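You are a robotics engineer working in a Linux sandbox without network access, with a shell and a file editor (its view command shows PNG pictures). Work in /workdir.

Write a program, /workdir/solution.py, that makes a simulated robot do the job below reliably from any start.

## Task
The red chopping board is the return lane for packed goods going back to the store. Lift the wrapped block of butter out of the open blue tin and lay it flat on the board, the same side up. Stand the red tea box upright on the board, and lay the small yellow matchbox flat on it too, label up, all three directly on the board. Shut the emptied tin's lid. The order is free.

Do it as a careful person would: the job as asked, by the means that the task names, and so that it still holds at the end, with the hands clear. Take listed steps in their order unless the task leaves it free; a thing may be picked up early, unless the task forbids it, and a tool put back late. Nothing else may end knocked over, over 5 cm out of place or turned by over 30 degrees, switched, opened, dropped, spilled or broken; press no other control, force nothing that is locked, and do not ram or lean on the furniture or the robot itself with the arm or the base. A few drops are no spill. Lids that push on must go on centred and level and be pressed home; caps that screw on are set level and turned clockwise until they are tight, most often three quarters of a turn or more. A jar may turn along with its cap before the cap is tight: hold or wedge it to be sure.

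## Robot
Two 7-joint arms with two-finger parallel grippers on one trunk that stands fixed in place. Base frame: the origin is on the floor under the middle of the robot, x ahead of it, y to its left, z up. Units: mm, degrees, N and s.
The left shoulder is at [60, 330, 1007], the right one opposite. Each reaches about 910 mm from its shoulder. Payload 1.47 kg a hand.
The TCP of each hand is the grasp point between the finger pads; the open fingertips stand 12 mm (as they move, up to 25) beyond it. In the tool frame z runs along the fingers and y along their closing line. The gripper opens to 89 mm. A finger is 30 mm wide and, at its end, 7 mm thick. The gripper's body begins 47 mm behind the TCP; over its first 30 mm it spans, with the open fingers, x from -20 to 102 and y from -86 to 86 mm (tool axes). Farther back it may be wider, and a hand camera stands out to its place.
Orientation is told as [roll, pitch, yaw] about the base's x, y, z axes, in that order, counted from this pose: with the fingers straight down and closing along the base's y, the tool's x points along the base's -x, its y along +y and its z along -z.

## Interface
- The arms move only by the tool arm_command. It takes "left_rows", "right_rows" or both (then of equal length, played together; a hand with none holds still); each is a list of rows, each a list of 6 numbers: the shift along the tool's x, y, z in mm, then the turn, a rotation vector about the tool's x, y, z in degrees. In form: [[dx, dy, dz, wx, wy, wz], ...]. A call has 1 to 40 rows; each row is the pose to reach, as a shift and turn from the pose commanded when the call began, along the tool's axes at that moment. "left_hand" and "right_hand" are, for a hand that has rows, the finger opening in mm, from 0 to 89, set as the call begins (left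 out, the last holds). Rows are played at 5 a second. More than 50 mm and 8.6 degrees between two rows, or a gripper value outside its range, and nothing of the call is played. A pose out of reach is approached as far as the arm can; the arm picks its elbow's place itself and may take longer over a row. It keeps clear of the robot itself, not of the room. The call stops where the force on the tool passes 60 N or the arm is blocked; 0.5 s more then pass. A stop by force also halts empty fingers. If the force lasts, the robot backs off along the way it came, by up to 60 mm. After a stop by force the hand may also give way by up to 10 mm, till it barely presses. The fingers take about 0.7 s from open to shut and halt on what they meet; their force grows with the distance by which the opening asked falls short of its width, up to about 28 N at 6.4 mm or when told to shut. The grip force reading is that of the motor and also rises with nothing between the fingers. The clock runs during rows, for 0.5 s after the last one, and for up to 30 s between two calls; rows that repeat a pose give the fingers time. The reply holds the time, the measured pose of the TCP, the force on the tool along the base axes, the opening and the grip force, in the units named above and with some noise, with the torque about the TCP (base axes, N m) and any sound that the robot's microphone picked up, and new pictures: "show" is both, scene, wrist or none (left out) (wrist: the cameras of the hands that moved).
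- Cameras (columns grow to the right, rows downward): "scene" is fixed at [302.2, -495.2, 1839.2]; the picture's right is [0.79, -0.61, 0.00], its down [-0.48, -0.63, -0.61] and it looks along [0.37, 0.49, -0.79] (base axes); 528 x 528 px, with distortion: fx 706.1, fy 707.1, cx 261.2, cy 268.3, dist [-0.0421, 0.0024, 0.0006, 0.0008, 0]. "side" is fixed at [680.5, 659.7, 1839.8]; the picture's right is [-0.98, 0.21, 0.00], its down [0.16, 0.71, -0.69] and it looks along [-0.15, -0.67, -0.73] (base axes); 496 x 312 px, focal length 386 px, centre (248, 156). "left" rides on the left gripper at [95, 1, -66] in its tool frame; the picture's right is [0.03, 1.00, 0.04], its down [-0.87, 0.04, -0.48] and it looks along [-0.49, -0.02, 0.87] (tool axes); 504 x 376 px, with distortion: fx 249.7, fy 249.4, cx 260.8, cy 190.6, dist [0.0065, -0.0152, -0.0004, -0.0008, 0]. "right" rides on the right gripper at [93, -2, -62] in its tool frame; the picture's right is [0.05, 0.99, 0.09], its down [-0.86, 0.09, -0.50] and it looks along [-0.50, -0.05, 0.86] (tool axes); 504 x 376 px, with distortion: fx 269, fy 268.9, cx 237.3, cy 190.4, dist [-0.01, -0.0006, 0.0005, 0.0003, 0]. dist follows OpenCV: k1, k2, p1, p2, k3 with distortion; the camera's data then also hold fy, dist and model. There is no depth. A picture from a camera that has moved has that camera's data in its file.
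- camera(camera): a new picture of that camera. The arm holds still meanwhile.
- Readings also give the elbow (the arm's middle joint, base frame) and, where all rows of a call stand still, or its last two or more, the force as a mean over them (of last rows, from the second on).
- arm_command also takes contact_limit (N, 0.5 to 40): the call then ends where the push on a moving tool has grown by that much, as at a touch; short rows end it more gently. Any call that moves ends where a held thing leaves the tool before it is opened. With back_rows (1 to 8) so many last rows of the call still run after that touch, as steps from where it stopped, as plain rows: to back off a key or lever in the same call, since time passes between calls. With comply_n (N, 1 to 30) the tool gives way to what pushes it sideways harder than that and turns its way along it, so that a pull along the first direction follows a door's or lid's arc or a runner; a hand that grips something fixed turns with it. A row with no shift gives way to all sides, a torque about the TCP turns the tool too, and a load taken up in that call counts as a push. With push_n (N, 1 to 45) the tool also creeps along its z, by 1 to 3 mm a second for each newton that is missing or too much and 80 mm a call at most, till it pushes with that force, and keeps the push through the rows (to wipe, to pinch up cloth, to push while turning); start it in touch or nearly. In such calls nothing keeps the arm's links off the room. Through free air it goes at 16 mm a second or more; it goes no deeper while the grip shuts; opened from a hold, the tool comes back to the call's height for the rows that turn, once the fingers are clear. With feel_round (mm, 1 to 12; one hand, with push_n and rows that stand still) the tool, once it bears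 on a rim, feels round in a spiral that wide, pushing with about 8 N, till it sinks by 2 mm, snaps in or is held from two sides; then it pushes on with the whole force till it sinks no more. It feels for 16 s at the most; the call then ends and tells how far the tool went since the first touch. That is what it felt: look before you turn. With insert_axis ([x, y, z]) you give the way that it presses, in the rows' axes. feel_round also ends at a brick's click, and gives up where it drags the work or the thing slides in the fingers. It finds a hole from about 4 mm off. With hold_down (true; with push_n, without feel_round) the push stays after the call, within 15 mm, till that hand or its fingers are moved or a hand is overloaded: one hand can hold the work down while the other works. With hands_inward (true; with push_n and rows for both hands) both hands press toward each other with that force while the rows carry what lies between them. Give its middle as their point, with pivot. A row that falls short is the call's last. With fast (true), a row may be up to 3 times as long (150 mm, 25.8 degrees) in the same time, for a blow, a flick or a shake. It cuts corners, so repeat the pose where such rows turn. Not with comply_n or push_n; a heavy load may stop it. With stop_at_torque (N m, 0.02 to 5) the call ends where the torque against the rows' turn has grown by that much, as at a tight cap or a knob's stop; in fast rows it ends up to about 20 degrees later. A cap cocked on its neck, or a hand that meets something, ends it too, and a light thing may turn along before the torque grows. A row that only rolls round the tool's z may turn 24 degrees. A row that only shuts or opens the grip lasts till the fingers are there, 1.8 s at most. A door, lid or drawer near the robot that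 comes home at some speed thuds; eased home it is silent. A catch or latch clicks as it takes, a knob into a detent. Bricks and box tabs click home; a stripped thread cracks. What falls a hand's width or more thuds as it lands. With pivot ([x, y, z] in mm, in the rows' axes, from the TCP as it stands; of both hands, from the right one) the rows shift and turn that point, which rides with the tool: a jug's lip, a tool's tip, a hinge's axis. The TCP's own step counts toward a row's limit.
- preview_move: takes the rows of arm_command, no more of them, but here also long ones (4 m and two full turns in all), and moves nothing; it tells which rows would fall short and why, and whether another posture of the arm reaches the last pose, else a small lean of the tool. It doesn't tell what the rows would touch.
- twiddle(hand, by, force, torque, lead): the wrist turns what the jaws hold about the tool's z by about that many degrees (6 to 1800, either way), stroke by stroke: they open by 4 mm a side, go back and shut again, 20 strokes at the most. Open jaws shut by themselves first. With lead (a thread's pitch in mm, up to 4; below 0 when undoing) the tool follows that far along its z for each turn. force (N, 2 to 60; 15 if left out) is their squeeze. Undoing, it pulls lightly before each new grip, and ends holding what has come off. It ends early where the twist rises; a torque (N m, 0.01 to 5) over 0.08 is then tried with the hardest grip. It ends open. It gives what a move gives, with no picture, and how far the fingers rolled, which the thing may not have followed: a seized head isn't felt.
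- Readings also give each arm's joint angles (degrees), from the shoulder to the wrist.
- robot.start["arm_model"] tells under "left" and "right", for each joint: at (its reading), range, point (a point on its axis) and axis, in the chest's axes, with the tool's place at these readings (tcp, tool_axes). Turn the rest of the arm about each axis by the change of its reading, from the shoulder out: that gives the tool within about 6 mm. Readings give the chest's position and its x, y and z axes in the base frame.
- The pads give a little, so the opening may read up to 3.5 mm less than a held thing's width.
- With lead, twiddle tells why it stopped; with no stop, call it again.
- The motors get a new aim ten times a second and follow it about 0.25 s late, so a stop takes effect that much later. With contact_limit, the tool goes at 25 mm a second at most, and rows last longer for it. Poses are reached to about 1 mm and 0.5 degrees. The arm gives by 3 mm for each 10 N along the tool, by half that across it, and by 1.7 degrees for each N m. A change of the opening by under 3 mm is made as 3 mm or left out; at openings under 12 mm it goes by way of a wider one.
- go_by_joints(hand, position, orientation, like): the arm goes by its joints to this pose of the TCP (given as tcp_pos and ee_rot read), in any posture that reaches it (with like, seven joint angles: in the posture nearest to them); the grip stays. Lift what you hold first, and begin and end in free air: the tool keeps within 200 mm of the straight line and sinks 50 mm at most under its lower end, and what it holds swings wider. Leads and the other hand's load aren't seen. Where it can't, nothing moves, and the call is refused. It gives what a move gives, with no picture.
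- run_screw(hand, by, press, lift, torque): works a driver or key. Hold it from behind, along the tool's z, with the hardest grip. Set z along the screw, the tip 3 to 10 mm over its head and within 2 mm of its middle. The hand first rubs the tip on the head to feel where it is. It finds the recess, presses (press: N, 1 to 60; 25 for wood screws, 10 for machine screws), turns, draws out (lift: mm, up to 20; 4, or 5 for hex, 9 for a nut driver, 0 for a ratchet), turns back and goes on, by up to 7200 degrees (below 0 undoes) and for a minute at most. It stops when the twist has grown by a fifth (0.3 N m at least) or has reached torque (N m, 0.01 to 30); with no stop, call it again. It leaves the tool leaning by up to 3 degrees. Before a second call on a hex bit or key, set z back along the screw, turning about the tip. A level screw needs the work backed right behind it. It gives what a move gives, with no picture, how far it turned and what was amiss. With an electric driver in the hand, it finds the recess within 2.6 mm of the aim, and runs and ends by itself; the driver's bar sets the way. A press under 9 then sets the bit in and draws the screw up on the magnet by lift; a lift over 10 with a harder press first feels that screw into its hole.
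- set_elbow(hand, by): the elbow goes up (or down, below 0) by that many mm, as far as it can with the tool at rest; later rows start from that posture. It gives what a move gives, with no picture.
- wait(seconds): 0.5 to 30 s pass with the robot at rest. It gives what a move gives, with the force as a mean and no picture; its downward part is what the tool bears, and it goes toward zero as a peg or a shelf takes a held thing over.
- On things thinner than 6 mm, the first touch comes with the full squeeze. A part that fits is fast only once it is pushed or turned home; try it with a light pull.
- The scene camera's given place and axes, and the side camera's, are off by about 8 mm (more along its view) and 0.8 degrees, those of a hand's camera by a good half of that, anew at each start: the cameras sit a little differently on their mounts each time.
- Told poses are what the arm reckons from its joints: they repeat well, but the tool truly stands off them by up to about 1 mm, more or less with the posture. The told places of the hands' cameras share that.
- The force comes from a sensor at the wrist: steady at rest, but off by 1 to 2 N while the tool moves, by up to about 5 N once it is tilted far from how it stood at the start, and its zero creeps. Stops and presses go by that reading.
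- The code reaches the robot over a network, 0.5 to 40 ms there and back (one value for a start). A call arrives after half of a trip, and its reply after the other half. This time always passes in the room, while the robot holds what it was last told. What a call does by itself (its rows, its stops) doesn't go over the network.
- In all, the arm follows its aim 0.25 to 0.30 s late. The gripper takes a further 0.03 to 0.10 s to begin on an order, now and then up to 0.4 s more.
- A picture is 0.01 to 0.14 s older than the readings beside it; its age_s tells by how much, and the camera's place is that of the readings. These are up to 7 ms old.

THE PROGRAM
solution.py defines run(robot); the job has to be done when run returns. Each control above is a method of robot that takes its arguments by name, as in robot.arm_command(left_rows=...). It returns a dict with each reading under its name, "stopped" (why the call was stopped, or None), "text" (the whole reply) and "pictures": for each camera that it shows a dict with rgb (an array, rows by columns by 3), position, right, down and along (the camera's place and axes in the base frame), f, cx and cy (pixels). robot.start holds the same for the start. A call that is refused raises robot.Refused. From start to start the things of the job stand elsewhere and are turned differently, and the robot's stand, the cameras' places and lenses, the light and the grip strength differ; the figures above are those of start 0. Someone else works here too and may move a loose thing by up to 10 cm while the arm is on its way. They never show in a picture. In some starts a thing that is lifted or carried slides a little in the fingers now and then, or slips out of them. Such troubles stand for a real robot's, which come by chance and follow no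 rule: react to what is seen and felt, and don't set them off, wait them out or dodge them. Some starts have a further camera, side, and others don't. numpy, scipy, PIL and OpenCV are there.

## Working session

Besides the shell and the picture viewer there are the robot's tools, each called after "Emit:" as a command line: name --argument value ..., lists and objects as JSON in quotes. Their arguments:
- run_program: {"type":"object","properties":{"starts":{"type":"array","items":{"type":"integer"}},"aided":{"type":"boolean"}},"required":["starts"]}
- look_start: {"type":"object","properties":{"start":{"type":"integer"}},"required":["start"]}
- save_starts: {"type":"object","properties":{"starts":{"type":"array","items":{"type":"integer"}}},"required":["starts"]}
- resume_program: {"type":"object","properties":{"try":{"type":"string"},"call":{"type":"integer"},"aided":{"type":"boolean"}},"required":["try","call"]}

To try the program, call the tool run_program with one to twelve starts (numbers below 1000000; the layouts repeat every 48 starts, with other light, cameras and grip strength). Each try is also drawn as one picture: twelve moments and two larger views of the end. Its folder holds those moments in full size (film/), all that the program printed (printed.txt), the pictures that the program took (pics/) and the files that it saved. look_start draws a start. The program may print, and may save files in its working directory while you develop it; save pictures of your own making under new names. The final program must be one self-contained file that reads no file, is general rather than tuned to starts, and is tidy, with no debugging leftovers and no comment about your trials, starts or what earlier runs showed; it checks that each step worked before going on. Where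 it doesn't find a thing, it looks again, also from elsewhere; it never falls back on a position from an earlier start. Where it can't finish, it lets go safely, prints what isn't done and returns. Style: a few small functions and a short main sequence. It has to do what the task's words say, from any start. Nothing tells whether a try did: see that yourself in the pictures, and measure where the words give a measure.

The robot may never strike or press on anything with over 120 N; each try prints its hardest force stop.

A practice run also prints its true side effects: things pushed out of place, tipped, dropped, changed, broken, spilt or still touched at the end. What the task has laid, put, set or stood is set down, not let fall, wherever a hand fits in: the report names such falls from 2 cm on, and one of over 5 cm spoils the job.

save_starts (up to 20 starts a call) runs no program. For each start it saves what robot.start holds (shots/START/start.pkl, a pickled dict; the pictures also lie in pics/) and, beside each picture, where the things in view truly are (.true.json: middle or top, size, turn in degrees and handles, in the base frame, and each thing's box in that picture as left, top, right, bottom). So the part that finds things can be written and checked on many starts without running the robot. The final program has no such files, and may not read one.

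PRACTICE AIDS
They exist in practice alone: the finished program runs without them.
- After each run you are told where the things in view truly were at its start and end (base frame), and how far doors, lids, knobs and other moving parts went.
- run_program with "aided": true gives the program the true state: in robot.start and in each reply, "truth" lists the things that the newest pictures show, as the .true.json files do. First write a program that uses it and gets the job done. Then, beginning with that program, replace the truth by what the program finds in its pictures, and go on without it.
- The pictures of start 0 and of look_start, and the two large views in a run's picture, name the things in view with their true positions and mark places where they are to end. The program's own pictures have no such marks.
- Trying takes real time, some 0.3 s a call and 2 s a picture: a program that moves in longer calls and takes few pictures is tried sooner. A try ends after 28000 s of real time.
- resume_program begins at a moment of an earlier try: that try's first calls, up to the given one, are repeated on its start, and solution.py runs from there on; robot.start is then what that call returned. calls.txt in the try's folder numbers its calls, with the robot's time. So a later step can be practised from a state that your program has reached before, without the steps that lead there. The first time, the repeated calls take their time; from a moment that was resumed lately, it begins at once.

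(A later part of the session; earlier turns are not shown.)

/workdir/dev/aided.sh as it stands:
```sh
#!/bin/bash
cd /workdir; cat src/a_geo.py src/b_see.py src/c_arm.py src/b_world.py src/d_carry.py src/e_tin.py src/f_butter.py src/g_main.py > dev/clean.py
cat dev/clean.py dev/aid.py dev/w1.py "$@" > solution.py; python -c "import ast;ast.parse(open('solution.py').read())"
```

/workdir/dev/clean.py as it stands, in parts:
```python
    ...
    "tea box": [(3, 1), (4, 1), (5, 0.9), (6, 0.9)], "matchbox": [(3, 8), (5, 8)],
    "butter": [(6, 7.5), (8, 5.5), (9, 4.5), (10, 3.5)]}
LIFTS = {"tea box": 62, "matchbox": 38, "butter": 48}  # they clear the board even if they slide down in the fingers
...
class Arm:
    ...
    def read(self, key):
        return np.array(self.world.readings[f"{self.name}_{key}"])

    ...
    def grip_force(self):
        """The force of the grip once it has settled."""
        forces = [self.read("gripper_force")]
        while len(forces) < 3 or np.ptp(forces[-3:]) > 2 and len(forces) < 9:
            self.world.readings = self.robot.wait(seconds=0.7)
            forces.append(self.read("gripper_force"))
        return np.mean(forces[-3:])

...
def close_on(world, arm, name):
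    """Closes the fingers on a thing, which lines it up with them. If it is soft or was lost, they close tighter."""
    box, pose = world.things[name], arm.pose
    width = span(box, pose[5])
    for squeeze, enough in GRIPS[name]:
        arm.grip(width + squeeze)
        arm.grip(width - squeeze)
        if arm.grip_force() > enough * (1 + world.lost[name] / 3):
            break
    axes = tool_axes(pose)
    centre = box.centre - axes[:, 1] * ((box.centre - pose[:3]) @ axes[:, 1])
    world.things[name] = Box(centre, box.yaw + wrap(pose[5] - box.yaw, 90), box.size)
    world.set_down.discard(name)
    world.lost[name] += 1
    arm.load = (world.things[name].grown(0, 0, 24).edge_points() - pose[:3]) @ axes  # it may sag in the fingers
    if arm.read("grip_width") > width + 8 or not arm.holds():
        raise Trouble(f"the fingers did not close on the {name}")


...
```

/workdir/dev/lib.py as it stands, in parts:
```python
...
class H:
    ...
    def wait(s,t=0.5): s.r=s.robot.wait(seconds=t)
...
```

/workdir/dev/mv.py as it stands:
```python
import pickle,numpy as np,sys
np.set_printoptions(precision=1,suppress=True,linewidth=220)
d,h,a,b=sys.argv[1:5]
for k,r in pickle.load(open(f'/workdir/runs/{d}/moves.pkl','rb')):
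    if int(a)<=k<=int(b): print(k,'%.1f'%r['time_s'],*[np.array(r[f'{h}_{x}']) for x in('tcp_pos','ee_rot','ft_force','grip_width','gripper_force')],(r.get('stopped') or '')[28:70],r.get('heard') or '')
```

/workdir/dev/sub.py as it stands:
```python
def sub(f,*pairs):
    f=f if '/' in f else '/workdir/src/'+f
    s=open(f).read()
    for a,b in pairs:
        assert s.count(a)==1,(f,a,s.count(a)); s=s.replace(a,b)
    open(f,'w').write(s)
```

View /workdir/runs/101_start174/film.png

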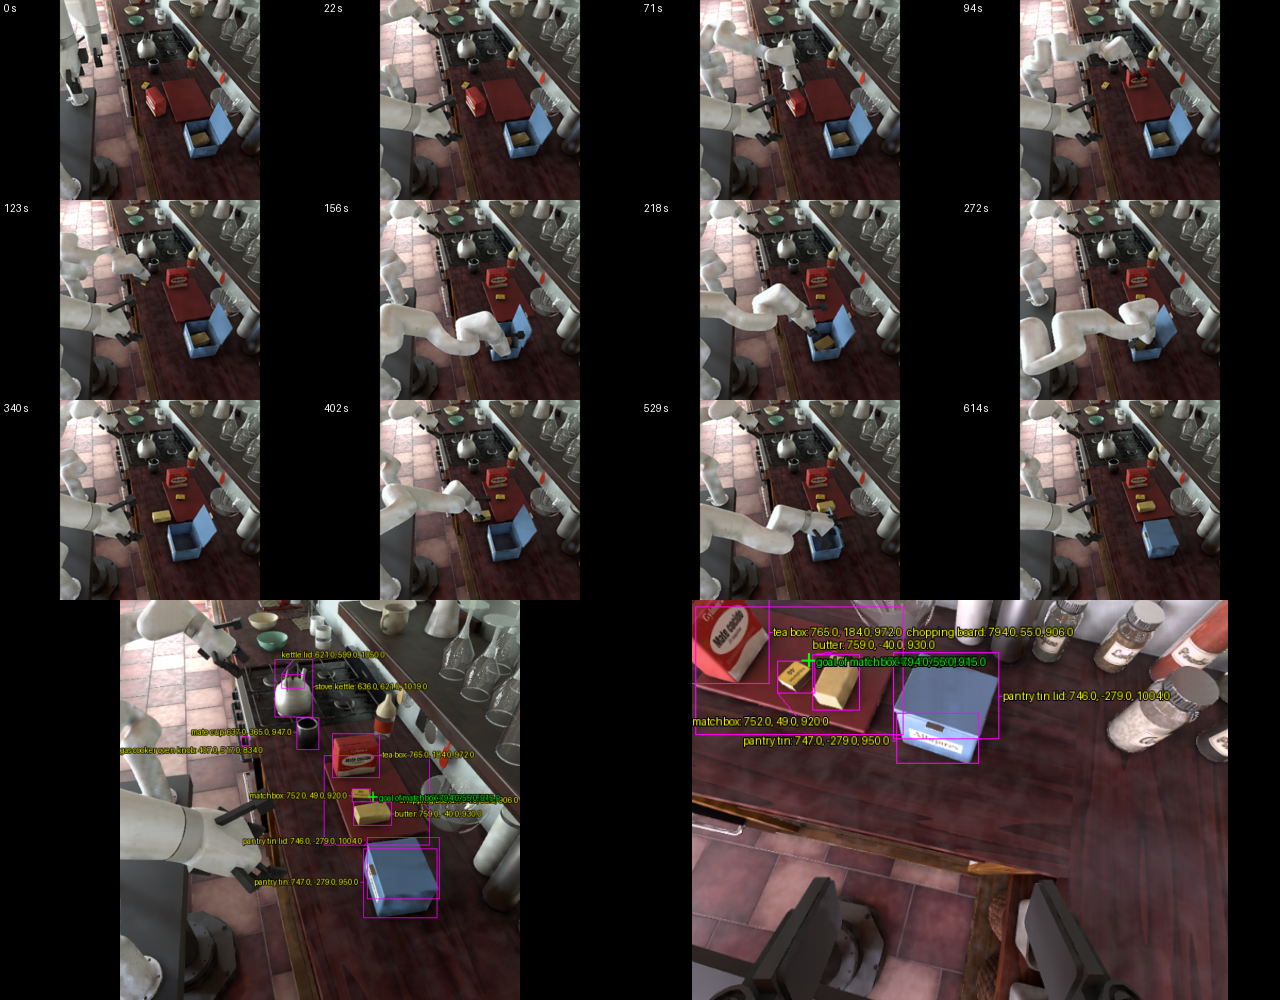

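```bash
cd /workdir; python dev/mv.py 101_start174 right 112 160; echo; python dev/mv.py 101_start174 right 180 203; echo; python dev/mv.py 101_start174 right 222 253
```

```text
112 257.9 [ 662.6 -268.5 1053.3] [ 4.8 -1.  36.1] [0.  0.3 0. ] 68.1 0.1  
113 262.6 [ 662.4 -268.7  948.7] [ 4.8 -0.9 36.1] [0.1 0.5 0.1] 68.1 0.1  
114 263.6 [ 664.9 -272.6  948.5] [ 0.  -1.6 36.2] [ 0.   0.6 -0.2] 68.1 0.0  
115 265.4 [ 664.9 -271.9  948.6] [ 0.  -1.6 36.2] [0.1 0.5 0.1] 60.7 0.1  
116 267.7 [ 665.  -271.8  949.4] [ 0.  -1.7 36.2] [0.4 0.2 0.1] 50.4 7.1  
117 268.9 [ 665.1 -271.8  949.4] [ 0.  -1.7 36.2] [-0.5  0.5  0.3] 50.4 7.3  
118 270.1 [ 665.1 -271.8  949.4] [ 0.  -1.7 36.2] [-0.2  0.4  0.3] 49.9 6.6  
119 271.9 [ 665.1 -271.8  949.4] [ 0.  -1.7 36.2] [0.  0.4 0.2] 63.2 0.0  
120 273.7 [ 664.4 -271.6  949.9] [-0.1 -1.8 36.2] [-0.5  0.4  2.7] 48.8 8.1  
121 274.9 [ 664.4 -271.5  949.9] [-0.1 -1.8 36.2] [-0.6  0.1  3.2] 48.8 8.7  
122 276.1 [ 664.4 -271.5  949.8] [-0.1 -1.8 36.2] [0.2 0.3 2.6] 48.8 8.3  
123 277.4 [ 664.4 -271.5  949.8] [-0.1 -1.8 36.2] [0.5 0.5 2.3] 48.8 8.4  
124 278.6 [ 664.4 -271.5  949.8] [-0.1 -1.8 36.2] [0.5 0.5 2.4] 48.8 8.8  
125 280.9 [ 664.8 -271.7 1072.9] [-0.1 -1.7 36.2] [ 0.4  0.2 -1.7] 48.8 7.8  
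126 282.2 [ 664.7 -271.6 1073.3] [-0.1 -1.8 36.2] [ 0.2  0.2 -1.6] 48.8 8.0  
127 283.4 [ 664.8 -271.6 1073.2] [-0.1 -1.8 36.2] [ 0.1  0.2 -1.7] 48.8 7.7  
128 289.2 [ 605.5  -97.5 1047. ] [  0.2  -1.8 164.7] [-0.1  0.3 -1.8] 48.8 7.9  
129 291.7 [608.1 -75.  992.7] [  -0.1   -1.7 -178.4] [ 0.   0.6 -1.5] 48.8 8.3  
130 294.6 [608.3 -75.1 945.8] [  -0.1   -1.7 -178.4] [ 0.2  0.5 -1.2] 48.8 8.0 d): the force on the tool changed by as mu 
131 295.6 [608.3 -75.4 945. ] [  -0.1   -1.6 -178.4] [-0.1  0.3 -1. ] 48.8 8.0 ): the force on the tool changed by as muc 
132 297.6 [608.3 -75.6 945. ] [  -0.1   -1.6 -178.9] [0.1 0.3 0. ] 76.8 0.1  
133 299.1 [ 610.5  -75.4 1019.6] [  -0.1   -1.7 -178.9] [0.  0.5 0.3] 76.8 0.0  
134 300.9 [ 610.5  -75.3 1019.8] [  -0.1   -1.7 -178.9] [0.  0.5 0.5] 88.8 0.0  
136 303.6 [ 557.5  -76.2 1011. ] [   0.1   30.4 -178.4] [0.2 0.6 0. ] 88.8 0.1  
138 304.6 [ 557.9  -75.2 1010.4] [  -0.1   29.8 -178.5] [0.2 0.9 0.1] 88.8 0.1  
139 306.4 [ 557.9  -75.2 1010.4] [  -0.1   29.8 -178.5] [0.3 0.8 0.2] 76.8 0.0  
140 310.3 [597.4 -74.9 939.8] [   0.1   30.2 -178. ] [0.  0.6 0.5] 76.8 0.0  
142 312.4 [597.4 -74.9 940. ] [   0.1   30.2 -178. ] [0.  0.6 0.2] 60.7 0.0  
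143 314.1 [597.5 -74.9 940.2] [   0.1   30.2 -178. ] [0.4 0.3 1. ] 49.9 3.9  
144 315.3 [597.5 -74.9 940.2] [   0.1   30.2 -178. ] [0.6 0.5 1.1] 49.9 4.2  
145 316.6 [597.5 -74.9 940.2] [   0.1   30.2 -178. ] [0.4 0.5 1.1] 49.9 3.5  
146 318.3 [597.5 -74.9 939.3] [   0.1   30.2 -178. ] [0.4 0.8 0. ] 63.2 0.0  
147 320.3 [597.5 -74.9 939.7] [   0.1   30.3 -178. ] [-0.1  0.5  0.1] 48.8 8.2  
148 321.5 [597.6 -74.9 939.7] [   0.1   30.3 -178. ] [-0.2  0.8  0. ] 48.8 8.4  
149 322.7 [597.6 -74.9 939.7] [   0.1   30.3 -178. ] [0.1 0.8 0.2] 48.8 7.8  
150 324.0 [597.5 -74.9 939.7] [   0.1   30.3 -178. ] [-0.1  0.7  0. ] 48.8 8.3  
151 325.2 [597.6 -74.8 939.6] [   0.1   30.3 -178. ] [0.5 0.9 0.3] 48.8 8.5  
152 326.6 [597.9 -75.4 987.9] [   0.1   30.3 -178. ] [ 0.3  0.3 -0.2] 50.8 0.8  
153 327.8 [598.  -75.  987.5] [   0.1   30.2 -178. ] [0.2 0.5 0.2] 45.5 0.1  
154 329.0 [597.9 -75.  987.5] [   0.1   30.2 -178. ] [0.3 0.5 0.1] 45.5 0.0  
155 330.2 [597.9 -75.  987.5] [   0.1   30.2 -178. ] [0.2 0.6 0.3] 45.5 0.1  
156 331.4 [597.9 -75.  987.5] [   0.1   30.2 -178. ] [0.4 0.5 0. ] 45.5 0.0  
157 333.2 [597.9 -75.  987.5] [   0.1   30.2 -178. ] [0.3 0.5 0.3] 60.5 0.1  
158 335.0 [ 598.2  -75.  1065. ] [   0.1   30.2 -178. ] [0.6 0.6 0.1] 60.5 0.1  
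159 337.9 [ 430.6 -350.3 1240.5] [   0.2   44.9 -164.8] [0.3 0.8 0. ] 60.5 0.1  
160 339.9 [ 430.7 -350.  1240.6] [   0.2   44.9 -164.8] [0.4 0.6 0. ] 88.3 0.0  

180 381.8 [ 553.2  -77.5 1010.4] [   0.1   30.  -178.9] [0.5 0.7 0. ] 88.3 0.1  
181 383.6 [ 553.2  -77.6 1010.3] [   0.1   30.  -178.9] [ 0.1  1.1 -0.1] 76.4 0.1  
182 387.6 [593.8 -75.4 940.4] [   0.1   30.  -178.9] [0.3 0.9 0.1] 76.4 0.1  
184 389.6 [593.5 -75.1 940.5] [  -0.2   29.9 -179. ] [ 0.4  1.  -0.2] 60.5 0.0  
185 391.3 [593.5 -75.2 940.7] [  -0.2   29.9 -179. ] [0.9 0.3 0.7] 49.9 3.9  
186 392.6 [593.5 -75.2 940.7] [  -0.2   29.9 -179. ] [0.7 0.4 0.9] 49.9 4.0  
187 393.8 [593.5 -75.2 940.7] [  -0.2   29.9 -179. ] [1.  0.6 0.9] 49.9 3.8  
188 395.6 [593.3 -75.1 940.4] [  -0.2   29.9 -179. ] [0.3 0.9 0.1] 62.8 0.0  
189 397.9 [593.4 -75.1 940.7] [  -0.2   29.9 -179. ] [0.1 0.6 0.4] 48.3 7.5  
190 399.1 [593.4 -75.1 940.7] [  -0.2   30.  -179. ] [0.5 0.6 0.2] 48.3 7.8  
191 400.3 [593.4 -75.  940.7] [  -0.2   30.  -179. ] [ 0.4  1.1 -0.1] 48.3 7.7  
192 401.5 [593.4 -75.  940.7] [  -0.2   30.  -179. ] [0.5 1.2 0.1] 48.3 7.6  
193 402.8 [593.4 -75.  940.7] [  -0.2   30.  -179. ] [0.  0.5 0.5] 48.3 7.5  
194 404.1 [593.7 -75.1 988.2] [  -0.2   29.8 -179. ] [ 0.9  0.7 -2. ] 48.3 7.6  
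195 405.3 [593.8 -75.2 988.2] [  -0.2   29.9 -179. ] [ 0.7  0.6 -1.7] 48.3 7.8  
196 406.6 [593.8 -75.1 988.3] [  -0.2   29.9 -179. ] [ 0.8  0.6 -1.8] 48.3 7.4  
197 408.4 [670.1 -59.5 988.5] [  -0.2   29.9 -178.5] [0.8 1.1 0.3] 46.5 0.0 ): the held thing left the tool; the comma 
198 409.6 [670.  -59.5 988.5] [  -0.2   30.  -178.5] [0.7 0.8 0. ] 46.5 0.1  
199 410.8 [670.  -59.6 988.5] [  -0.2   30.  -178.5] [ 0.7  0.9 -0.1] 46.5 0.0  
200 412.6 [670.  -59.5 988.5] [  -0.2   30.  -178.5] [ 0.7  1.  -0.1] 61.6 0.0  
201 414.4 [ 670.2  -59.8 1064. ] [  -0.2   30.  -178.5] [ 0.7  1.1 -0.3] 61.6 0.1  
202 417.6 [ 429.9 -350.  1240.3] [   0.    44.9 -165.1] [0.9 1.1 0.4] 61.6 0.1  
203 419.3 [ 430.1 -349.9 1240.4] [   0.    44.8 -165.1] [ 0.4  1.  -0.2] 88.3 0.0  

222 460.2 [ 562.7  -74.2 1010.6] [  -0.2   29.8 -178.4] [0.9 0.8 0.2] 88.3 0.0  
223 461.9 [ 562.7  -74.1 1010.8] [  -0.2   29.8 -178.3] [0.9 0.7 0. ] 76.4 0.0  
224 465.9 [602.6 -72.3 940.5] [   0.    30.2 -178.3] [1.  0.9 0. ] 76.4 0.1  
226 467.9 [602.5 -72.6 940.5] [   0.2   30.1 -178.2] [1.1 1.1 0. ] 60.5 0.2  
227 469.7 [602.5 -72.7 940.6] [   0.2   30.1 -178.2] [1.  0.9 0.4] 49.7 2.8  
228 470.9 [602.5 -72.7 940.6] [   0.2   30.1 -178.2] [0.9 1.3 0.5] 49.7 3.4  
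229 472.1 [602.5 -72.7 940.6] [   0.2   30.1 -178.2] [0.8 0.9 0.6] 49.7 2.9  
230 473.9 [602.6 -72.8 939.3] [   0.2   30.1 -178.2] [0.5 1.2 0.1] 62.8 0.1  
231 475.9 [602.7 -72.7 939.6] [   0.2   30.2 -178.2] [0.8 1.  0.2] 48.3 7.0  
232 477.1 [602.7 -72.8 939.6] [   0.2   30.2 -178.2] [ 0.8  0.8 -0.1] 48.3 6.6  
233 478.3 [602.7 -72.8 939.6] [   0.2   30.2 -178.2] [ 0.8  0.8 -0.1] 48.3 6.9  
234 480.1 [602.7 -72.8 939.6] [   0.2   30.2 -178.2] [0.8 0.9 0.1] 64.4 0.0  
235 482.1 [602.8 -72.8 940.1] [   0.2   30.2 -178.2] [1.  1.2 0. ] 48.1 6.8  
236 483.3 [602.8 -72.8 940.1] [   0.2   30.2 -178.2] [1.1 0.6 0.2] 48.1 7.2  
237 484.5 [602.8 -72.8 940.1] [   0.3   30.2 -178.1] [1.  0.8 0. ] 48.1 7.3  
238 486.3 [602.8 -72.8 940.1] [   0.3   30.2 -178.1] [0.8 1.  0. ] 64.9 0.1  
239 488.1 [602.9 -72.7 940.4] [   0.2   30.3 -178.2] [0.4 0.6 3. ] 47.6 9.8  
240 489.3 [602.9 -72.7 940.4] [   0.2   30.4 -178.2] [1.7 1.3 2.6] 47.6 10.1  
241 490.5 [602.9 -72.8 940.4] [   0.2   30.4 -178.2] [1.2 0.5 2.9] 47.6 10.0  
242 491.7 [602.9 -72.8 940.4] [   0.2   30.4 -178.2] [1.1 1.  3.1] 47.6 10.2  
243 492.9 [602.9 -72.8 940.3] [   0.2   30.4 -178.2] [1.1 0.7 3. ] 47.6 10.2  
244 494.3 [602.6 -72.7 988. ] [   0.3   30.  -178.1] [ 0.9  0.8 -1.5] 47.1 9.6  
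245 495.5 [602.6 -72.6 987.6] [   0.3   30.1 -178.1] [ 0.9  0.9 -1.5] 47.1 10.0  
246 496.7 [602.6 -72.7 987.6] [   0.3   30.1 -178.1] [ 0.9  0.8 -1.6] 47.1 10.0  
247 499.6 [751.7 -42.1 988.1] [   0.    30.1 -177.8] [ 1.1  0.4 -1.9] 47.1 10.4  
248 502.2 [751.3 -40.  952.2] [   0.    30.3 -177.9] [1.3 0.7 0.1] 47.6 9.7 d): the force on the tool changed by as mu 
249 503.3 [751.2 -40.3 952.2] [   0.    30.3 -177.9] [1.2 0.8 0.2] 47.6 10.0 ): the force on the tool changed by as muc 
250 505.2 [751.2 -40.3 952.2] [   0.    30.3 -177.9] [1.  0.8 0.1] 77.3 0.0  
251 506.8 [ 712.7  -42.1 1016.9] [   0.    30.3 -177.8] [0.7 0.6 0.4] 77.3 0.1  
252 508.6 [ 714.   -42.2 1016.9] [   0.    30.3 -177.9] [1.1 1.  0.2] 88.8 0.1  
```

```bash
cd /workdir; for d in runs/0[6-9]*_start* runs/1*_start*; do if [ -f $d/trace.txt ]; then g=$(grep "grip butter" $d/trace.txt | sed 's/ *grip butter//' | tr '\n' '|'); if [ -n "$g" ]; then echo "$(basename $d) $g $(grep -c 'butter did not come\|left the tool' $d/printed.txt)"; fi; fi; done | tail -130; ls runs/101_start174
```

```text
060_start35  47 49.6 11.7| 47 49.6 10.9| 0
060_start48  49 51.6 7.7| 49 51.2 8.5| 0
060_start51  47 49.3 7.7| 47 49.3 8.0| 0
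060_start52  47 50.3 13.3| 47 50.3 14.0| 47 50.3 13.7| 2
060_start55  49 53.6 12.9| 49 53.6 13.1| 0
060_start57  47 49.6 8.4| 47 49.2 9.6| 0
063_start64  49 51.7 10.0| 49 51.7 9.3| 0
063_start65  49 52.4 11.8| 49 52.4 12.6| 0
063_start68  49 51.2 8.2| 47 50.0 9.6| 0
063_start69  47 51.2 11.5| 47 50.8 11.3| 0
063_start70  49 53.1 11.5| 49 53.1 11.0| 0
063_start71  47 49.7 6.6| 47 49.7 5.5| 0
063_start72  47 50.5 10.6| 47 50.5 10.3| 4
063_start73  49 51.6 9.6| 49 51.6 9.3| 0
063_start75  47 49.9 9.8| 47 49.9 9.1| 47 49.9 8.7| 1
063_start77  49 53.6 13.7| 49 53.6 13.0| 1
063_start81  49 52.4 9.4| 49 52.4 8.9| 0
063_start82  49 52.7 11.2| 49 52.5 10.7| 0
074_start50  47 49.2 8.8| 47 49.2 7.3| 0
074_start53  47 51.6 8.9| 47 51.6 9.0| 47 51.6 8.9| 47 54.0 12.5| 2
074_start56  49 52.0 10.3| 49 52.0 9.4| 0
074_start59  47 49.6 5.3| 47 49.6 5.8| 46 49.6 7.8| 1
074_start64  49 51.7 9.8| 49 51.7 9.4| 0
074_start67  49 51.5 9.6| 49 51.5 9.4| 47 51.1 12.8| 1
074_start73  49 51.6 10.0| 49 51.6 9.9| 49 51.6 10.4| 1
074_start74  49 52.4 8.9| 49 52.4 9.2| 0
074_start76  49 52.8 12.7| 49 52.8 12.9| 0
074_start78  49 52.4 7.8| 49 52.1 8.1| 0
074_start79  49 52.0 11.8| 49 52.0 10.2| 0
087_start100  49 52.3 15.3| 49 52.3 14.0| 0
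087_start101  49 52.1 9.5| 49 52.1 10.0| 0
087_start103  49 52.4 9.5| 49 52.4 10.4| 0
087_start104  49 52.5 8.7| 49 51.9 8.5| 0
087_start66  49 52.6 10.1| 49 52.6 9.6| 0
087_start80  47 49.6 7.9| 47 49.6 7.4| 1
087_start83  49 52.8 9.0| 49 52.8 9.9| 0
087_start96  49 53.3 11.0| 49 53.3 11.4| 49 52.9 12.5| 49 53.3 11.3| 2
087_start97  49 51.9 9.5| 49 51.6 10.6| 0
087_start98  49 51.6 8.1| 47 50.8 11.4| 0
087_start99  47 49.9 8.7| 47 49.9 8.5| 0
088_start105  49 50.8 10.5| 49 51.2 9.5| 0
088_start106  49 51.5 11.6| 49 51.5 12.5| 0
088_start107  47 50.5 9.6| 47 50.5 10.0| 49 54.1 13.4| 2
088_start108  49 53.8 13.4| 49 53.8 13.7| 1
088_start109  49 52.0 14.3| 49 52.4 13.3| 0
088_start110  49 51.9 10.9| 49 51.9 10.9| 0
088_start111  47 50.7 9.0| 47 50.7 9.9| 46 50.4 10.0| 2
088_start112  47 50.9 11.0| 47 50.4 10.4| 0
088_start113  49 51.3 9.8| 49 51.3 10.3| 0
088_start114  49 53.1 12.0| 49 53.1 11.8| 0
088_start115  49 51.5 7.7| 47 50.3 10.9| 0
088_start116  47 50.0 8.6| 47 50.0 8.1| 0
089_start117  49 52.5 14.2| 49 52.5 13.3| 0
089_start118  49 52.1 9.3| 49 51.5 9.7| 0
089_start119  49 51.9 7.4| 47 51.3 9.6| 0
089_start120  47 50.8 10.8| 47 50.8 10.8| 0
089_start121  49 53.6 13.1| 49 53.2 12.7| 0
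089_start122  47 50.0 9.5| 47 49.6 8.5| 0
089_start123  49 52.5 9.5| 49 52.1 10.1| 49 52.1 10.7| 1
089_start124  47 50.0 8.7| 47 50.0 8.6| 0
089_start125  49 51.6 13.8| 49 51.6 13.5| 0
089_start126  47 51.2 9.5| 47 51.2 10.6| 0
089_start127  49 52.1 12.9| 49 52.1 12.5| 0
089_start128  47 49.3 7.8| 47 49.5 8.2| 0
090_start117  49 52.5 13.6| 49 52.5 13.1| 49 52.5 14.1| 3
090_start129  49 51.5 9.1| 49 51.5 7.8| 0
090_start130  47 49.6 8.1| 47 49.6 7.9| 0
090_start131  49 52.9 9.8| 49 52.4 9.3| 1
090_start145  49 51.9 8.2| 49 51.9 8.8| 1
090_start146  49 52.1 14.1| 49 52.1 14.3| 49 52.1 14.7| 1
090_start147  47 50.0 8.6| 47 50.0 8.5| 0
090_start148  49 51.7 7.9| 47 50.4 11.9| 0
090_start149  49 51.6 9.7| 49 52.0 9.9| 49 52.0 11.4| 47 51.1 13.4| 47 51.1 13.8| 46 50.9 15.6| 1
090_start150  49 53.2 15.5| 49 53.2 15.3| 0
090_start151  49 51.5 10.0| 49 51.5 9.7| 0
096_start149  49 51.6 10.1| 49 51.6 10.2| 0
097_start144  49 52.4 10.5| 49 52.8 9.3| 47 52.4 11.7| 1
097_start146  49 52.1 14.6| 49 52.1 14.7| 0
097_start149  49 51.6 9.8| 49 51.6 9.6| 49 55.9 21.8| 1
097_start152  47 49.2 8.4| 47 49.2 7.7| 1
097_start153  47 49.6 10.0| 47 49.6 8.5| 0
097_start154  47 50.0 8.3| 47 50.0 8.4| 0
097_start155  49 52.4 14.9| 49 52.4 14.7| 49 52.4 14.8| 1
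097_start156  49 52.1 9.4| 49 52.1 9.7| 0
097_start157  49 52.4 9.2| 49 52.4 9.0| 0
097_start158  47 51.3 9.5| 47 51.3 9.5| 0
097_start159  49 51.5 9.7| 49 52.1 8.0| 0
097_start160  49 52.8 13.4| 49 52.8 12.6| 49 52.8 13.3| 2
100_start156  49 52.1 9.4| 49 52.3 8.7| 0
100_start161  49 53.0 13.0| 49 53.0 13.0| 1
100_start162  49 53.6 13.3| 49 53.6 12.5| 1
100_start163  47 49.2 9.5| 47 48.8 7.0| 0
100_start164  47 50.8 10.2| 47 50.8 11.6| 1
100_start165  49 52.4 7.5| 49 52.4 7.1| 0
100_start166  49 52.4 11.5| 49 52.4 11.7| 0
100_start167  49 52.1 8.4| 49 52.1 8.4| 0
100_start168  47 49.1 9.8| 47 49.7 8.1| 0
100_start169  49 52.8 11.6| 49 52.8 11.7| 0
100_start170  47 50.4 9.4| 47 50.4 9.3| 47 50.4 9.1| 46 49.9 10.2| 46 49.9 10.5| 4
100_start171  49 52.4 11.5| 49 52.0 12.4| 0
101_start149  49 51.6 9.9| 49 51.6 9.6| 0
101_start164  47 50.8 11.2| 47 50.8 10.3| 47 50.8 11.1| 1
101_start172  49 52.9 10.0| 49 52.9 10.5| 0
101_start173  47 49.6 8.4| 47 49.6 8.0| 0
101_start174  47 48.8 8.8| 47 48.8 8.5| 47 48.3 7.5| 45 47.6 10.2| 2
101_start175  49 51.2 8.4| 47 49.6 10.5| 0
101_start176  49 51.6 10.0| 49 51.6 10.0| 0
101_start177  49 52.3 9.1| 49 52.3 8.9| 47 51.9 13.2| 1
101_start178  47 49.1 9.7| 47 48.4 8.2| 0
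101_start179  49 51.2 7.2| 47 49.6 9.9| 0
101_start192  49 51.1 8.9| 49 51.1 9.8| 0
101_start193  49 53.7 15.7| 49 53.7 15.6| 0
calls.txt
film
film.png
log.pkl
moves.pkl
pics
printed.txt
solution.py
trace.txt
```

```bash
cd /workdir; cat > solution.py <<'E'
def run(robot):
    robot.wait(seconds=0.5)
E
sed -n 232,246p runs/101_start174/calls.txt | cut -c1-160
```

```text
232 477.1 s wait
233 478.3 s wait
234 480.1 s arm_command
235 482.1 s arm_command
236 483.3 s wait
237 484.5 s wait
238 486.3 s arm_command
239 488.1 s arm_command
240 489.3 s wait
241 490.5 s wait
242 491.7 s wait
243 492.9 s wait
244 494.3 s arm_command
245 495.5 s wait
246 496.7 s wait
```

Emit:
resume_program --try "101_start174" --call 238 --aided true

```text
start 174: the program ran to its end; ended at 487 s after 1 calls; force stops 0; side effects: butter broken; biscuit tin was pushed out of place; picture: runs/102_start174/film.png
truly, at the start (base frame, mm): butter middle [756.0, -269.0, 922.0], turned 9.0 degrees; chopping board middle [793.0, 55.0, 906.0], turned -179.0 degrees; tea box middle [581.0, 5.0, 960.0], turned 105.0 degrees; matchbox middle [551.0, 216.0, 908.0], turned -127.0 degrees; pantry tin lid middle [830.0, -282.0, 1067.0], turned to 96.5 degrees (shut 0.0, open 105.0); matchbox tray middle [551.0, 216.0, 905.0], slid to 0.0 (shut 0.0, open 38.0)
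truly, at the end (base frame, mm): butter middle [610.0, -73.0, 918.0], turned -178.0 degrees; chopping board middle [794.0, 55.0, 906.0], turned -179.0 degrees; tea box middle [765.0, 184.0, 972.0], turned -179.0 degrees; matchbox middle [752.0, 49.0, 920.0], turned 167.0 degrees; pantry tin lid middle [752.0, -280.0, 1065.0], turned to 105.0 degrees (shut 0.0, open 105.0); matchbox tray middle [752.0, 49.0, 917.0], slid to 0.0 (shut 0.0, open 38.0); pantry tin middle [667.0, -278.0, 950.0], turned -91.0 degrees; biscuit pack middle [635.0, 49.0, 609.0], turned -102.0 degrees; mate cup middle [637.0, 365.0, 947.0], turned -120.0 degrees; kettle lid middle [621.0, 599.0, 1050.0], turned 157.0 degrees; glass bowl middle [987.0, -88.0, 950.0], turned -106.0 degrees; snack tub middle [673.0, -2.0, 590.0], turned -92.0 degrees; biscuit pack middle [645.0, -284.0, 609.0], turned -96.0 degrees; stove kettle middle [636.0, 621.0, 1019.0], turned -123.0 degrees; gas cooker oven knob middle [407.0, 517.0, 834.0], turned to -0.0 degrees (shut 0.0, open 210.0)
truly, parts that move: pantry tin lid turns from 0 (shut) to 105 (open) degrees: 96.5 at the start, 96.5 to 105 on the way, 105 at the end; matchbox tray slides from 0 (shut) to 38 (open) mm: 0 at the start, 0 to 0 on the way, 0 at the end; gas cooker oven knob turns from 0 (shut) to 210 (open) degrees: -0 at the start, -0 to -0 on the way, -0 at the end; gas cooker small ring knob turns from 0 (shut) to 160 (open) degrees: 0 at the start, 0 to 0 on the way, 0 at the end
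```

Emit:
resume_program --try "101_start174" --call 180 --aided false

```text
start 174: the program ran to its end; ended at 383 s after 1 calls; force stops 0; side effects: biscuit tin was pushed out of place; butter was let fall 3 cm into its place; picture: runs/103_start174/film.png
truly, at the start (base frame, mm): butter middle [756.0, -269.0, 922.0], turned 9.0 degrees; chopping board middle [793.0, 55.0, 906.0], turned -179.0 degrees; tea box middle [581.0, 5.0, 960.0], turned 105.0 degrees; matchbox middle [551.0, 216.0, 908.0], turned -127.0 degrees; pantry tin lid middle [830.0, -282.0, 1067.0], turned to 96.5 degrees (shut 0.0, open 105.0); matchbox tray middle [551.0, 216.0, 905.0], slid to 0.0 (shut 0.0, open 38.0)
truly, at the end (base frame, mm): butter middle [600.0, -77.0, 918.0], turned -179.0 degrees; chopping board middle [794.0, 55.0, 906.0], turned -179.0 degrees; tea box middle [765.0, 184.0, 972.0], turned -179.0 degrees; matchbox middle [752.0, 49.0, 920.0], turned 167.0 degrees; pantry tin lid middle [752.0, -280.0, 1065.0], turned to 105.0 degrees (shut 0.0, open 105.0); pantry tin middle [667.0, -278.0, 950.0], turned -91.0 degrees; matchbox tray middle [752.0, 49.0, 917.0], slid to 0.0 (shut 0.0, open 38.0); mate cup middle [637.0, 365.0, 947.0], turned -120.0 degrees; kettle lid middle [621.0, 599.0, 1050.0], turned 157.0 degrees; stove kettle middle [636.0, 621.0, 1019.0], turned -123.0 degrees; biscuit pack middle [635.0, 49.0, 609.0], turned -102.0 degrees; glass bowl middle [987.0, -88.0, 950.0], turned -106.0 degrees; gas cooker oven knob middle [407.0, 517.0, 834.0], turned to -0.0 degrees (shut 0.0, open 210.0)
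truly, parts that move: pantry tin lid turns from 0 (shut) to 105 (open) degrees: 96.5 at the start, 96.5 to 105 on the way, 105 at the end; matchbox tray slides from 0 (shut) to 38 (open) mm: 0 at the start, 0 to 0 on the way, 0 at the end; gas cooker oven knob turns from 0 (shut) to 210 (open) degrees: -0 at the start, -0 to -0 on the way, -0 at the end; gas cooker small ring knob turns from 0 (shut) to 160 (open) degrees: 0 at the start, 0 to 0 on the way, 0 at the end
```

Emit:
resume_program --try "101_start174" --call 119 --aided false

```text
start 174: the program ran to its end; ended at 273 s after 1 calls; force stops 0; side effects: biscuit tin was pushed out of place; butter was dragged, not carried; picture: runs/104_start174/film.png
truly, at the start (base frame, mm): butter middle [756.0, -269.0, 922.0], turned 9.0 degrees; chopping board middle [793.0, 55.0, 906.0], turned -179.0 degrees; tea box middle [581.0, 5.0, 960.0], turned 105.0 degrees; matchbox middle [551.0, 216.0, 908.0], turned -127.0 degrees; pantry tin lid middle [830.0, -282.0, 1067.0], turned to 96.5 degrees (shut 0.0, open 105.0); matchbox tray middle [551.0, 216.0, 905.0], slid to 0.0 (shut 0.0, open 38.0)
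truly, at the end (base frame, mm): butter middle [668.0, -270.0, 922.0], turned 36.0 degrees; chopping board middle [794.0, 55.0, 906.0], turned -179.0 degrees; tea box middle [765.0, 184.0, 972.0], turned -179.0 degrees; matchbox middle [752.0, 49.0, 920.0], turned 167.0 degrees; pantry tin lid middle [752.0, -280.0, 1065.0], turned to 105.0 degrees (shut 0.0, open 105.0); pantry tin middle [667.0, -278.0, 950.0], turned -91.0 degrees; matchbox tray middle [752.0, 49.0, 917.0], slid to 0.0 (shut 0.0, open 38.0); biscuit pack middle [645.0, -284.0, 609.0], turned -96.0 degrees; thermos flask middle [1001.0, -360.0, 1037.0], turned -157.0 degrees; mate cup middle [637.0, 365.0, 947.0], turned -120.0 degrees; straw tin middle [1030.0, -260.0, 1000.0], turned -118.0 degrees; glass bowl middle [987.0, -88.0, 950.0], turned -106.0 degrees; kettle lid middle [621.0, 599.0, 1050.0], turned 157.0 degrees; bag tub middle [688.0, -332.0, 590.0], turned -86.0 degrees; straw tin lid middle [1030.0, -260.0, 1106.0], turned -118.0 degrees; stove kettle middle [636.0, 621.0, 1019.0], turned -123.0 degrees
truly, parts that move: pantry tin lid turns from 0 (shut) to 105 (open) degrees: 96.5 at the start, 96.5 to 105 on the way, 105 at the end; matchbox tray slides from 0 (shut) to 38 (open) mm: 0 at the start, 0 to 0 on the way, 0 at the end; gas cooker oven knob turns from 0 (shut) to 210 (open) degrees: -0 at the start, -0 to -0 on the way, -0 at the end; gas cooker small ring knob turns from 0 (shut) to 160 (open) degrees: 0 at the start, 0 to 0 on the way, 0 at the end
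```

Emit:
resume_program --try "101_start174" --call 222 --aided false

```text
start 174: the program ran to its end; ended at 462 s after 1 calls; force stops 0; side effects: biscuit tin was pushed out of place; butter was let fall 3 cm into its place; picture: runs/105_start174/film.png
truly, at the start (base frame, mm): butter middle [756.0, -269.0, 922.0], turned 9.0 degrees; chopping board middle [793.0, 55.0, 906.0], turned -179.0 degrees; tea box middle [581.0, 5.0, 960.0], turned 105.0 degrees; matchbox middle [551.0, 216.0, 908.0], turned -127.0 degrees; pantry tin lid middle [830.0, -282.0, 1067.0], turned to 96.5 degrees (shut 0.0, open 105.0); matchbox tray middle [551.0, 216.0, 905.0], slid to 0.0 (shut 0.0, open 38.0)
truly, at the end (base frame, mm): butter middle [756.0, -45.0, 930.0], turned -178.0 degrees; chopping board middle [794.0, 55.0, 906.0], turned -179.0 degrees; tea box middle [765.0, 184.0, 972.0], turned -179.0 degrees; matchbox middle [752.0, 49.0, 920.0], turned 167.0 degrees; pantry tin lid middle [752.0, -280.0, 1065.0], turned to 105.0 degrees (shut 0.0, open 105.0); matchbox tray middle [752.0, 49.0, 917.0], slid to 0.0 (shut 0.0, open 38.0); pantry tin middle [667.0, -278.0, 950.0], turned -91.0 degrees; glass bowl middle [987.0, -88.0, 950.0], turned -106.0 degrees; mate cup middle [637.0, 365.0, 947.0], turned -120.0 degrees; kettle lid middle [621.0, 599.0, 1050.0], turned 157.0 degrees; stove kettle middle [636.0, 621.0, 1019.0], turned -123.0 degrees; biscuit pack middle [635.0, 49.0, 609.0], turned -102.0 degrees; straw tin middle [1030.0, -260.0, 1000.0], turned -118.0 degrees; gas cooker oven knob middle [407.0, 517.0, 834.0], turned to -0.0 degrees (shut 0.0, open 210.0); straw tin lid middle [1030.0, -260.0, 1106.0],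 turned -118.0 degrees
truly, parts that move: pantry tin lid turns from 0 (shut) to 105 (open) degrees: 96.5 at the start, 96.5 to 105 on the way, 105 at the end; matchbox tray slides from 0 (shut) to 38 (open) mm: 0 at the start, 0 to 0 on the way, 0 at the end; gas cooker oven knob turns from 0 (shut) to 210 (open) degrees: -0 at the start, -0 to -0 on the way, -0 at the end
```

Emit:
resume_program --try "101_start174" --call 193 --aided false

```text
start 174: the program ran to its end; ended at 404 s after 1 calls; force stops 0; side effects: biscuit tin was pushed out of place; butter is still touched; butter was let fall 3 cm into its place; picture: runs/106_start174/film.png
truly, at the start (base frame, mm): butter middle [756.0, -269.0, 922.0], turned 9.0 degrees; chopping board middle [793.0, 55.0, 906.0], turned -179.0 degrees; tea box middle [581.0, 5.0, 960.0], turned 105.0 degrees; matchbox middle [551.0, 216.0, 908.0], turned -127.0 degrees; pantry tin lid middle [830.0, -282.0, 1067.0], turned to 96.5 degrees (shut 0.0, open 105.0); matchbox tray middle [551.0, 216.0, 905.0], slid to 0.0 (shut 0.0, open 38.0)
truly, at the end (base frame, mm): butter middle [601.0, -75.0, 918.0], turned -179.0 degrees; chopping board middle [794.0, 55.0, 906.0], turned -179.0 degrees; tea box middle [765.0, 184.0, 972.0], turned -179.0 degrees; matchbox middle [752.0, 49.0, 920.0], turned 167.0 degrees; pantry tin lid middle [752.0, -280.0, 1065.0], turned to 105.0 degrees (shut 0.0, open 105.0); matchbox tray middle [752.0, 49.0, 917.0], slid to 0.0 (shut 0.0, open 38.0); pantry tin middle [667.0, -278.0, 950.0], turned -91.0 degrees; biscuit pack middle [635.0, 49.0, 609.0], turned -102.0 degrees; mate cup middle [637.0, 365.0, 947.0], turned -120.0 degrees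; kettle lid middle [621.0, 599.0, 1050.0], turned 157.0 degrees; snack tub middle [673.0, -2.0, 590.0], turned -92.0 degrees; glass bowl middle [987.0, -88.0, 950.0], turned -106.0 degrees; biscuit pack middle [645.0, -284.0, 609.0], turned -96.0 degrees; stove kettle middle [636.0, 621.0, 1019.0], turned -123.0 degrees; gas cooker oven knob middle [407.0, 517.0, 834.0], turned to -0.0 degrees (shut 0.0, open 210.0)
truly, parts that move: pantry tin lid turns from 0 (shut) to 105 (open) degrees: 96.5 at the start, 96.5 to 105 on the way, 105 at the end; matchbox tray slides from 0 (shut) to 38 (open) mm: 0 at the start, 0 to 0 on the way, 0 at the end; gas cooker oven knob turns from 0 (shut) to 210 (open) degrees: -0 at the start, -0 to -0 on the way, -0 at the end
```

```bash
cd /workdir; cat > solution.py <<'E'
def run(robot):
    for o in (61,49,63,47,64,46,65):
        r=robot.arm_command(right_rows=[[0]*6]*5,right_hand=o)
        if o<55:
            r=robot.wait(seconds=2.4)
            print(o,r['right_grip_width'],r['right_gripper_force'],r.get('heard'))
E
```

```text
(no output)
```

Emit:
resume_program --try "101_start174" --call 193 --aided false

```text
start 174: the program ran to its end; ended at 425 s after 10 calls; force stops 0; side effects: biscuit tin was pushed out of place; butter was let fall 3 cm into its place; picture: runs/107_start174/film.png
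truly, at the start (base frame, mm): butter middle [756.0, -269.0, 922.0], turned 9.0 degrees; chopping board middle [793.0, 55.0, 906.0], turned -179.0 degrees; tea box middle [581.0, 5.0, 960.0], turned 105.0 degrees; matchbox middle [551.0, 216.0, 908.0], turned -127.0 degrees; pantry tin lid middle [830.0, -282.0, 1067.0], turned to 96.5 degrees (shut 0.0, open 105.0); matchbox tray middle [551.0, 216.0, 905.0], slid to 0.0 (shut 0.0, open 38.0)
truly, at the end (base frame, mm): butter middle [601.0, -76.0, 918.0], turned -179.0 degrees; chopping board middle [794.0, 55.0, 906.0], turned -179.0 degrees; tea box middle [765.0, 184.0, 972.0], turned -179.0 degrees; matchbox middle [752.0, 49.0, 920.0], turned 167.0 degrees; pantry tin lid middle [752.0, -280.0, 1065.0], turned to 105.0 degrees (shut 0.0, open 105.0); matchbox tray middle [752.0, 49.0, 917.0], slid to 0.0 (shut 0.0, open 38.0); pantry tin middle [667.0, -278.0, 950.0], turned -91.0 degrees; biscuit pack middle [635.0, 49.0, 609.0], turned -102.0 degrees; mate cup middle [637.0, 365.0, 947.0], turned -120.0 degrees; kettle lid middle [621.0, 599.0, 1050.0], turned 157.0 degrees; snack tub middle [673.0, -2.0, 590.0], turned -92.0 degrees; glass bowl middle [987.0, -88.0, 950.0], turned -106.0 degrees; biscuit pack middle [645.0, -284.0, 609.0], turned -96.0 degrees; stove kettle middle [636.0, 621.0, 1019.0], turned -123.0 degrees; gas cooker oven knob middle [407.0, 517.0, 834.0], turned to -0.0 degrees (shut 0.0, open 210.0)
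truly, parts that move: pantry tin lid turns from 0 (shut) to 105 (open) degrees: 96.5 at the start, 96.5 to 105 on the way, 105 at the end; matchbox tray slides from 0 (shut) to 38 (open) mm: 0 at the start, 0 to 0 on the way, 0 at the end; gas cooker oven knob turns from 0 (shut) to 210 (open) degrees: -0 at the start, -0 to -0 on the way, -0 at the end
49 49.2 4.4 None
47 48.3 5.9 None
46 48.1 6.7 None
```

```bash
cd /workdir; cat > solution.py <<'E'
def run(robot):
    for o in (61,49,63,47,64,46,65,45,65):
        r=robot.arm_command(right_rows=[[0]*6]*5,right_hand=o)
        if o<55:
            r=robot.wait(seconds=3.6)
            print(o,r['right_grip_width'],r['right_gripper_force'],r.get('heard'))
E
```

```text
(no output)
```

Emit:
resume_program --try "101_start174" --call 193 --aided false

```text
start 174: the program ran to its end; ended at 436 s after 13 calls; force stops 0; side effects: butter broken; biscuit tin was pushed out of place; picture: runs/108_start174/film.png
truly, at the start (base frame, mm): butter middle [756.0, -269.0, 922.0], turned 9.0 degrees; chopping board middle [793.0, 55.0, 906.0], turned -179.0 degrees; tea box middle [581.0, 5.0, 960.0], turned 105.0 degrees; matchbox middle [551.0, 216.0, 908.0], turned -127.0 degrees; pantry tin lid middle [830.0, -282.0, 1067.0], turned to 96.5 degrees (shut 0.0, open 105.0); matchbox tray middle [551.0, 216.0, 905.0], slid to 0.0 (shut 0.0, open 38.0)
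truly, at the end (base frame, mm): butter middle [602.0, -75.0, 918.0], turned -179.0 degrees; chopping board middle [794.0, 55.0, 906.0], turned -179.0 degrees; tea box middle [765.0, 184.0, 972.0], turned -179.0 degrees; matchbox middle [752.0, 49.0, 920.0], turned 167.0 degrees; pantry tin lid middle [752.0, -280.0, 1065.0], turned to 105.0 degrees (shut 0.0, open 105.0); matchbox tray middle [752.0, 49.0, 917.0], slid to 0.0 (shut 0.0, open 38.0); pantry tin middle [667.0, -278.0, 950.0], turned -91.0 degrees; biscuit pack middle [635.0, 49.0, 609.0], turned -102.0 degrees; mate cup middle [637.0, 365.0, 947.0], turned -120.0 degrees; kettle lid middle [621.0, 599.0, 1050.0], turned 157.0 degrees; snack tub middle [673.0, -2.0, 590.0], turned -92.0 degrees; glass bowl middle [987.0, -88.0, 950.0], turned -106.0 degrees; biscuit pack middle [645.0, -284.0, 609.0], turned -96.0 degrees; stove kettle middle [636.0, 621.0, 1019.0], turned -123.0 degrees; gas cooker oven knob middle [407.0, 517.0, 834.0], turned to -0.0 degrees (shut 0.0, open 210.0)
truly, parts that move: pantry tin lid turns from 0 (shut) to 105 (open) degrees: 96.5 at the start, 96.5 to 105 on the way, 105 at the end; matchbox tray slides from 0 (shut) to 38 (open) mm: 0 at the start, 0 to 0 on the way, 0 at the end; gas cooker oven knob turns from 0 (shut) to 210 (open) degrees: -0 at the start, -0 to -0 on the way, -0 at the end
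49 49.2 4.4 None
47 48.3 6.6 None
46 48.1 7.5 None
45 47.6 10.2 None
```

```bash
cd /workdir/dev; cp -r ../src src_old10; python - <<'E'
from sub import sub
import inspect; print(inspect.getsource(sub))
E
```

```text
def sub(f,*pairs):
    f=f if '/' in f else '/workdir/src/'+f
    s=open(f).read()
    for a,b in pairs:
        assert s.count(a)==1,(f,a,s.count(a)); s=s.replace(a,b)
    open(f,'w').write(s)
```

```bash
cd /workdir/dev; python - <<'E'
from sub import sub
sub('a_geo.py',('"butter": [(6, 7.5), (8, 5.5), (9, 4.5), (10, 3.5)]}','"butter": [(6, 7.5), (7, 7), (8, 5.5), (9, 4.5)]}\nGIVE = 4.8  # a thing that has given way by that much is not squeezed any harder'))
sub('d_carry.py',('        if arm.grip_force() > enough * (1 + world.lost[name] / 3):','        if arm.grip_force() > enough * (1 + world.lost[name] / 3) or arm.read("grip_width") < width - GIVE:'))
E
cd ..; dev/aided.sh; grep -n "GIVE" dev/clean.py; awk 'length>120' dev/clean.py
```

```text
22:GIVE = 4.8  # a thing that has given way by that much is not squeezed any harder
751:        if arm.grip_force() > enough * (1 + world.lost[name] / 3) or arm.read("grip_width") < width - GIVE:
```

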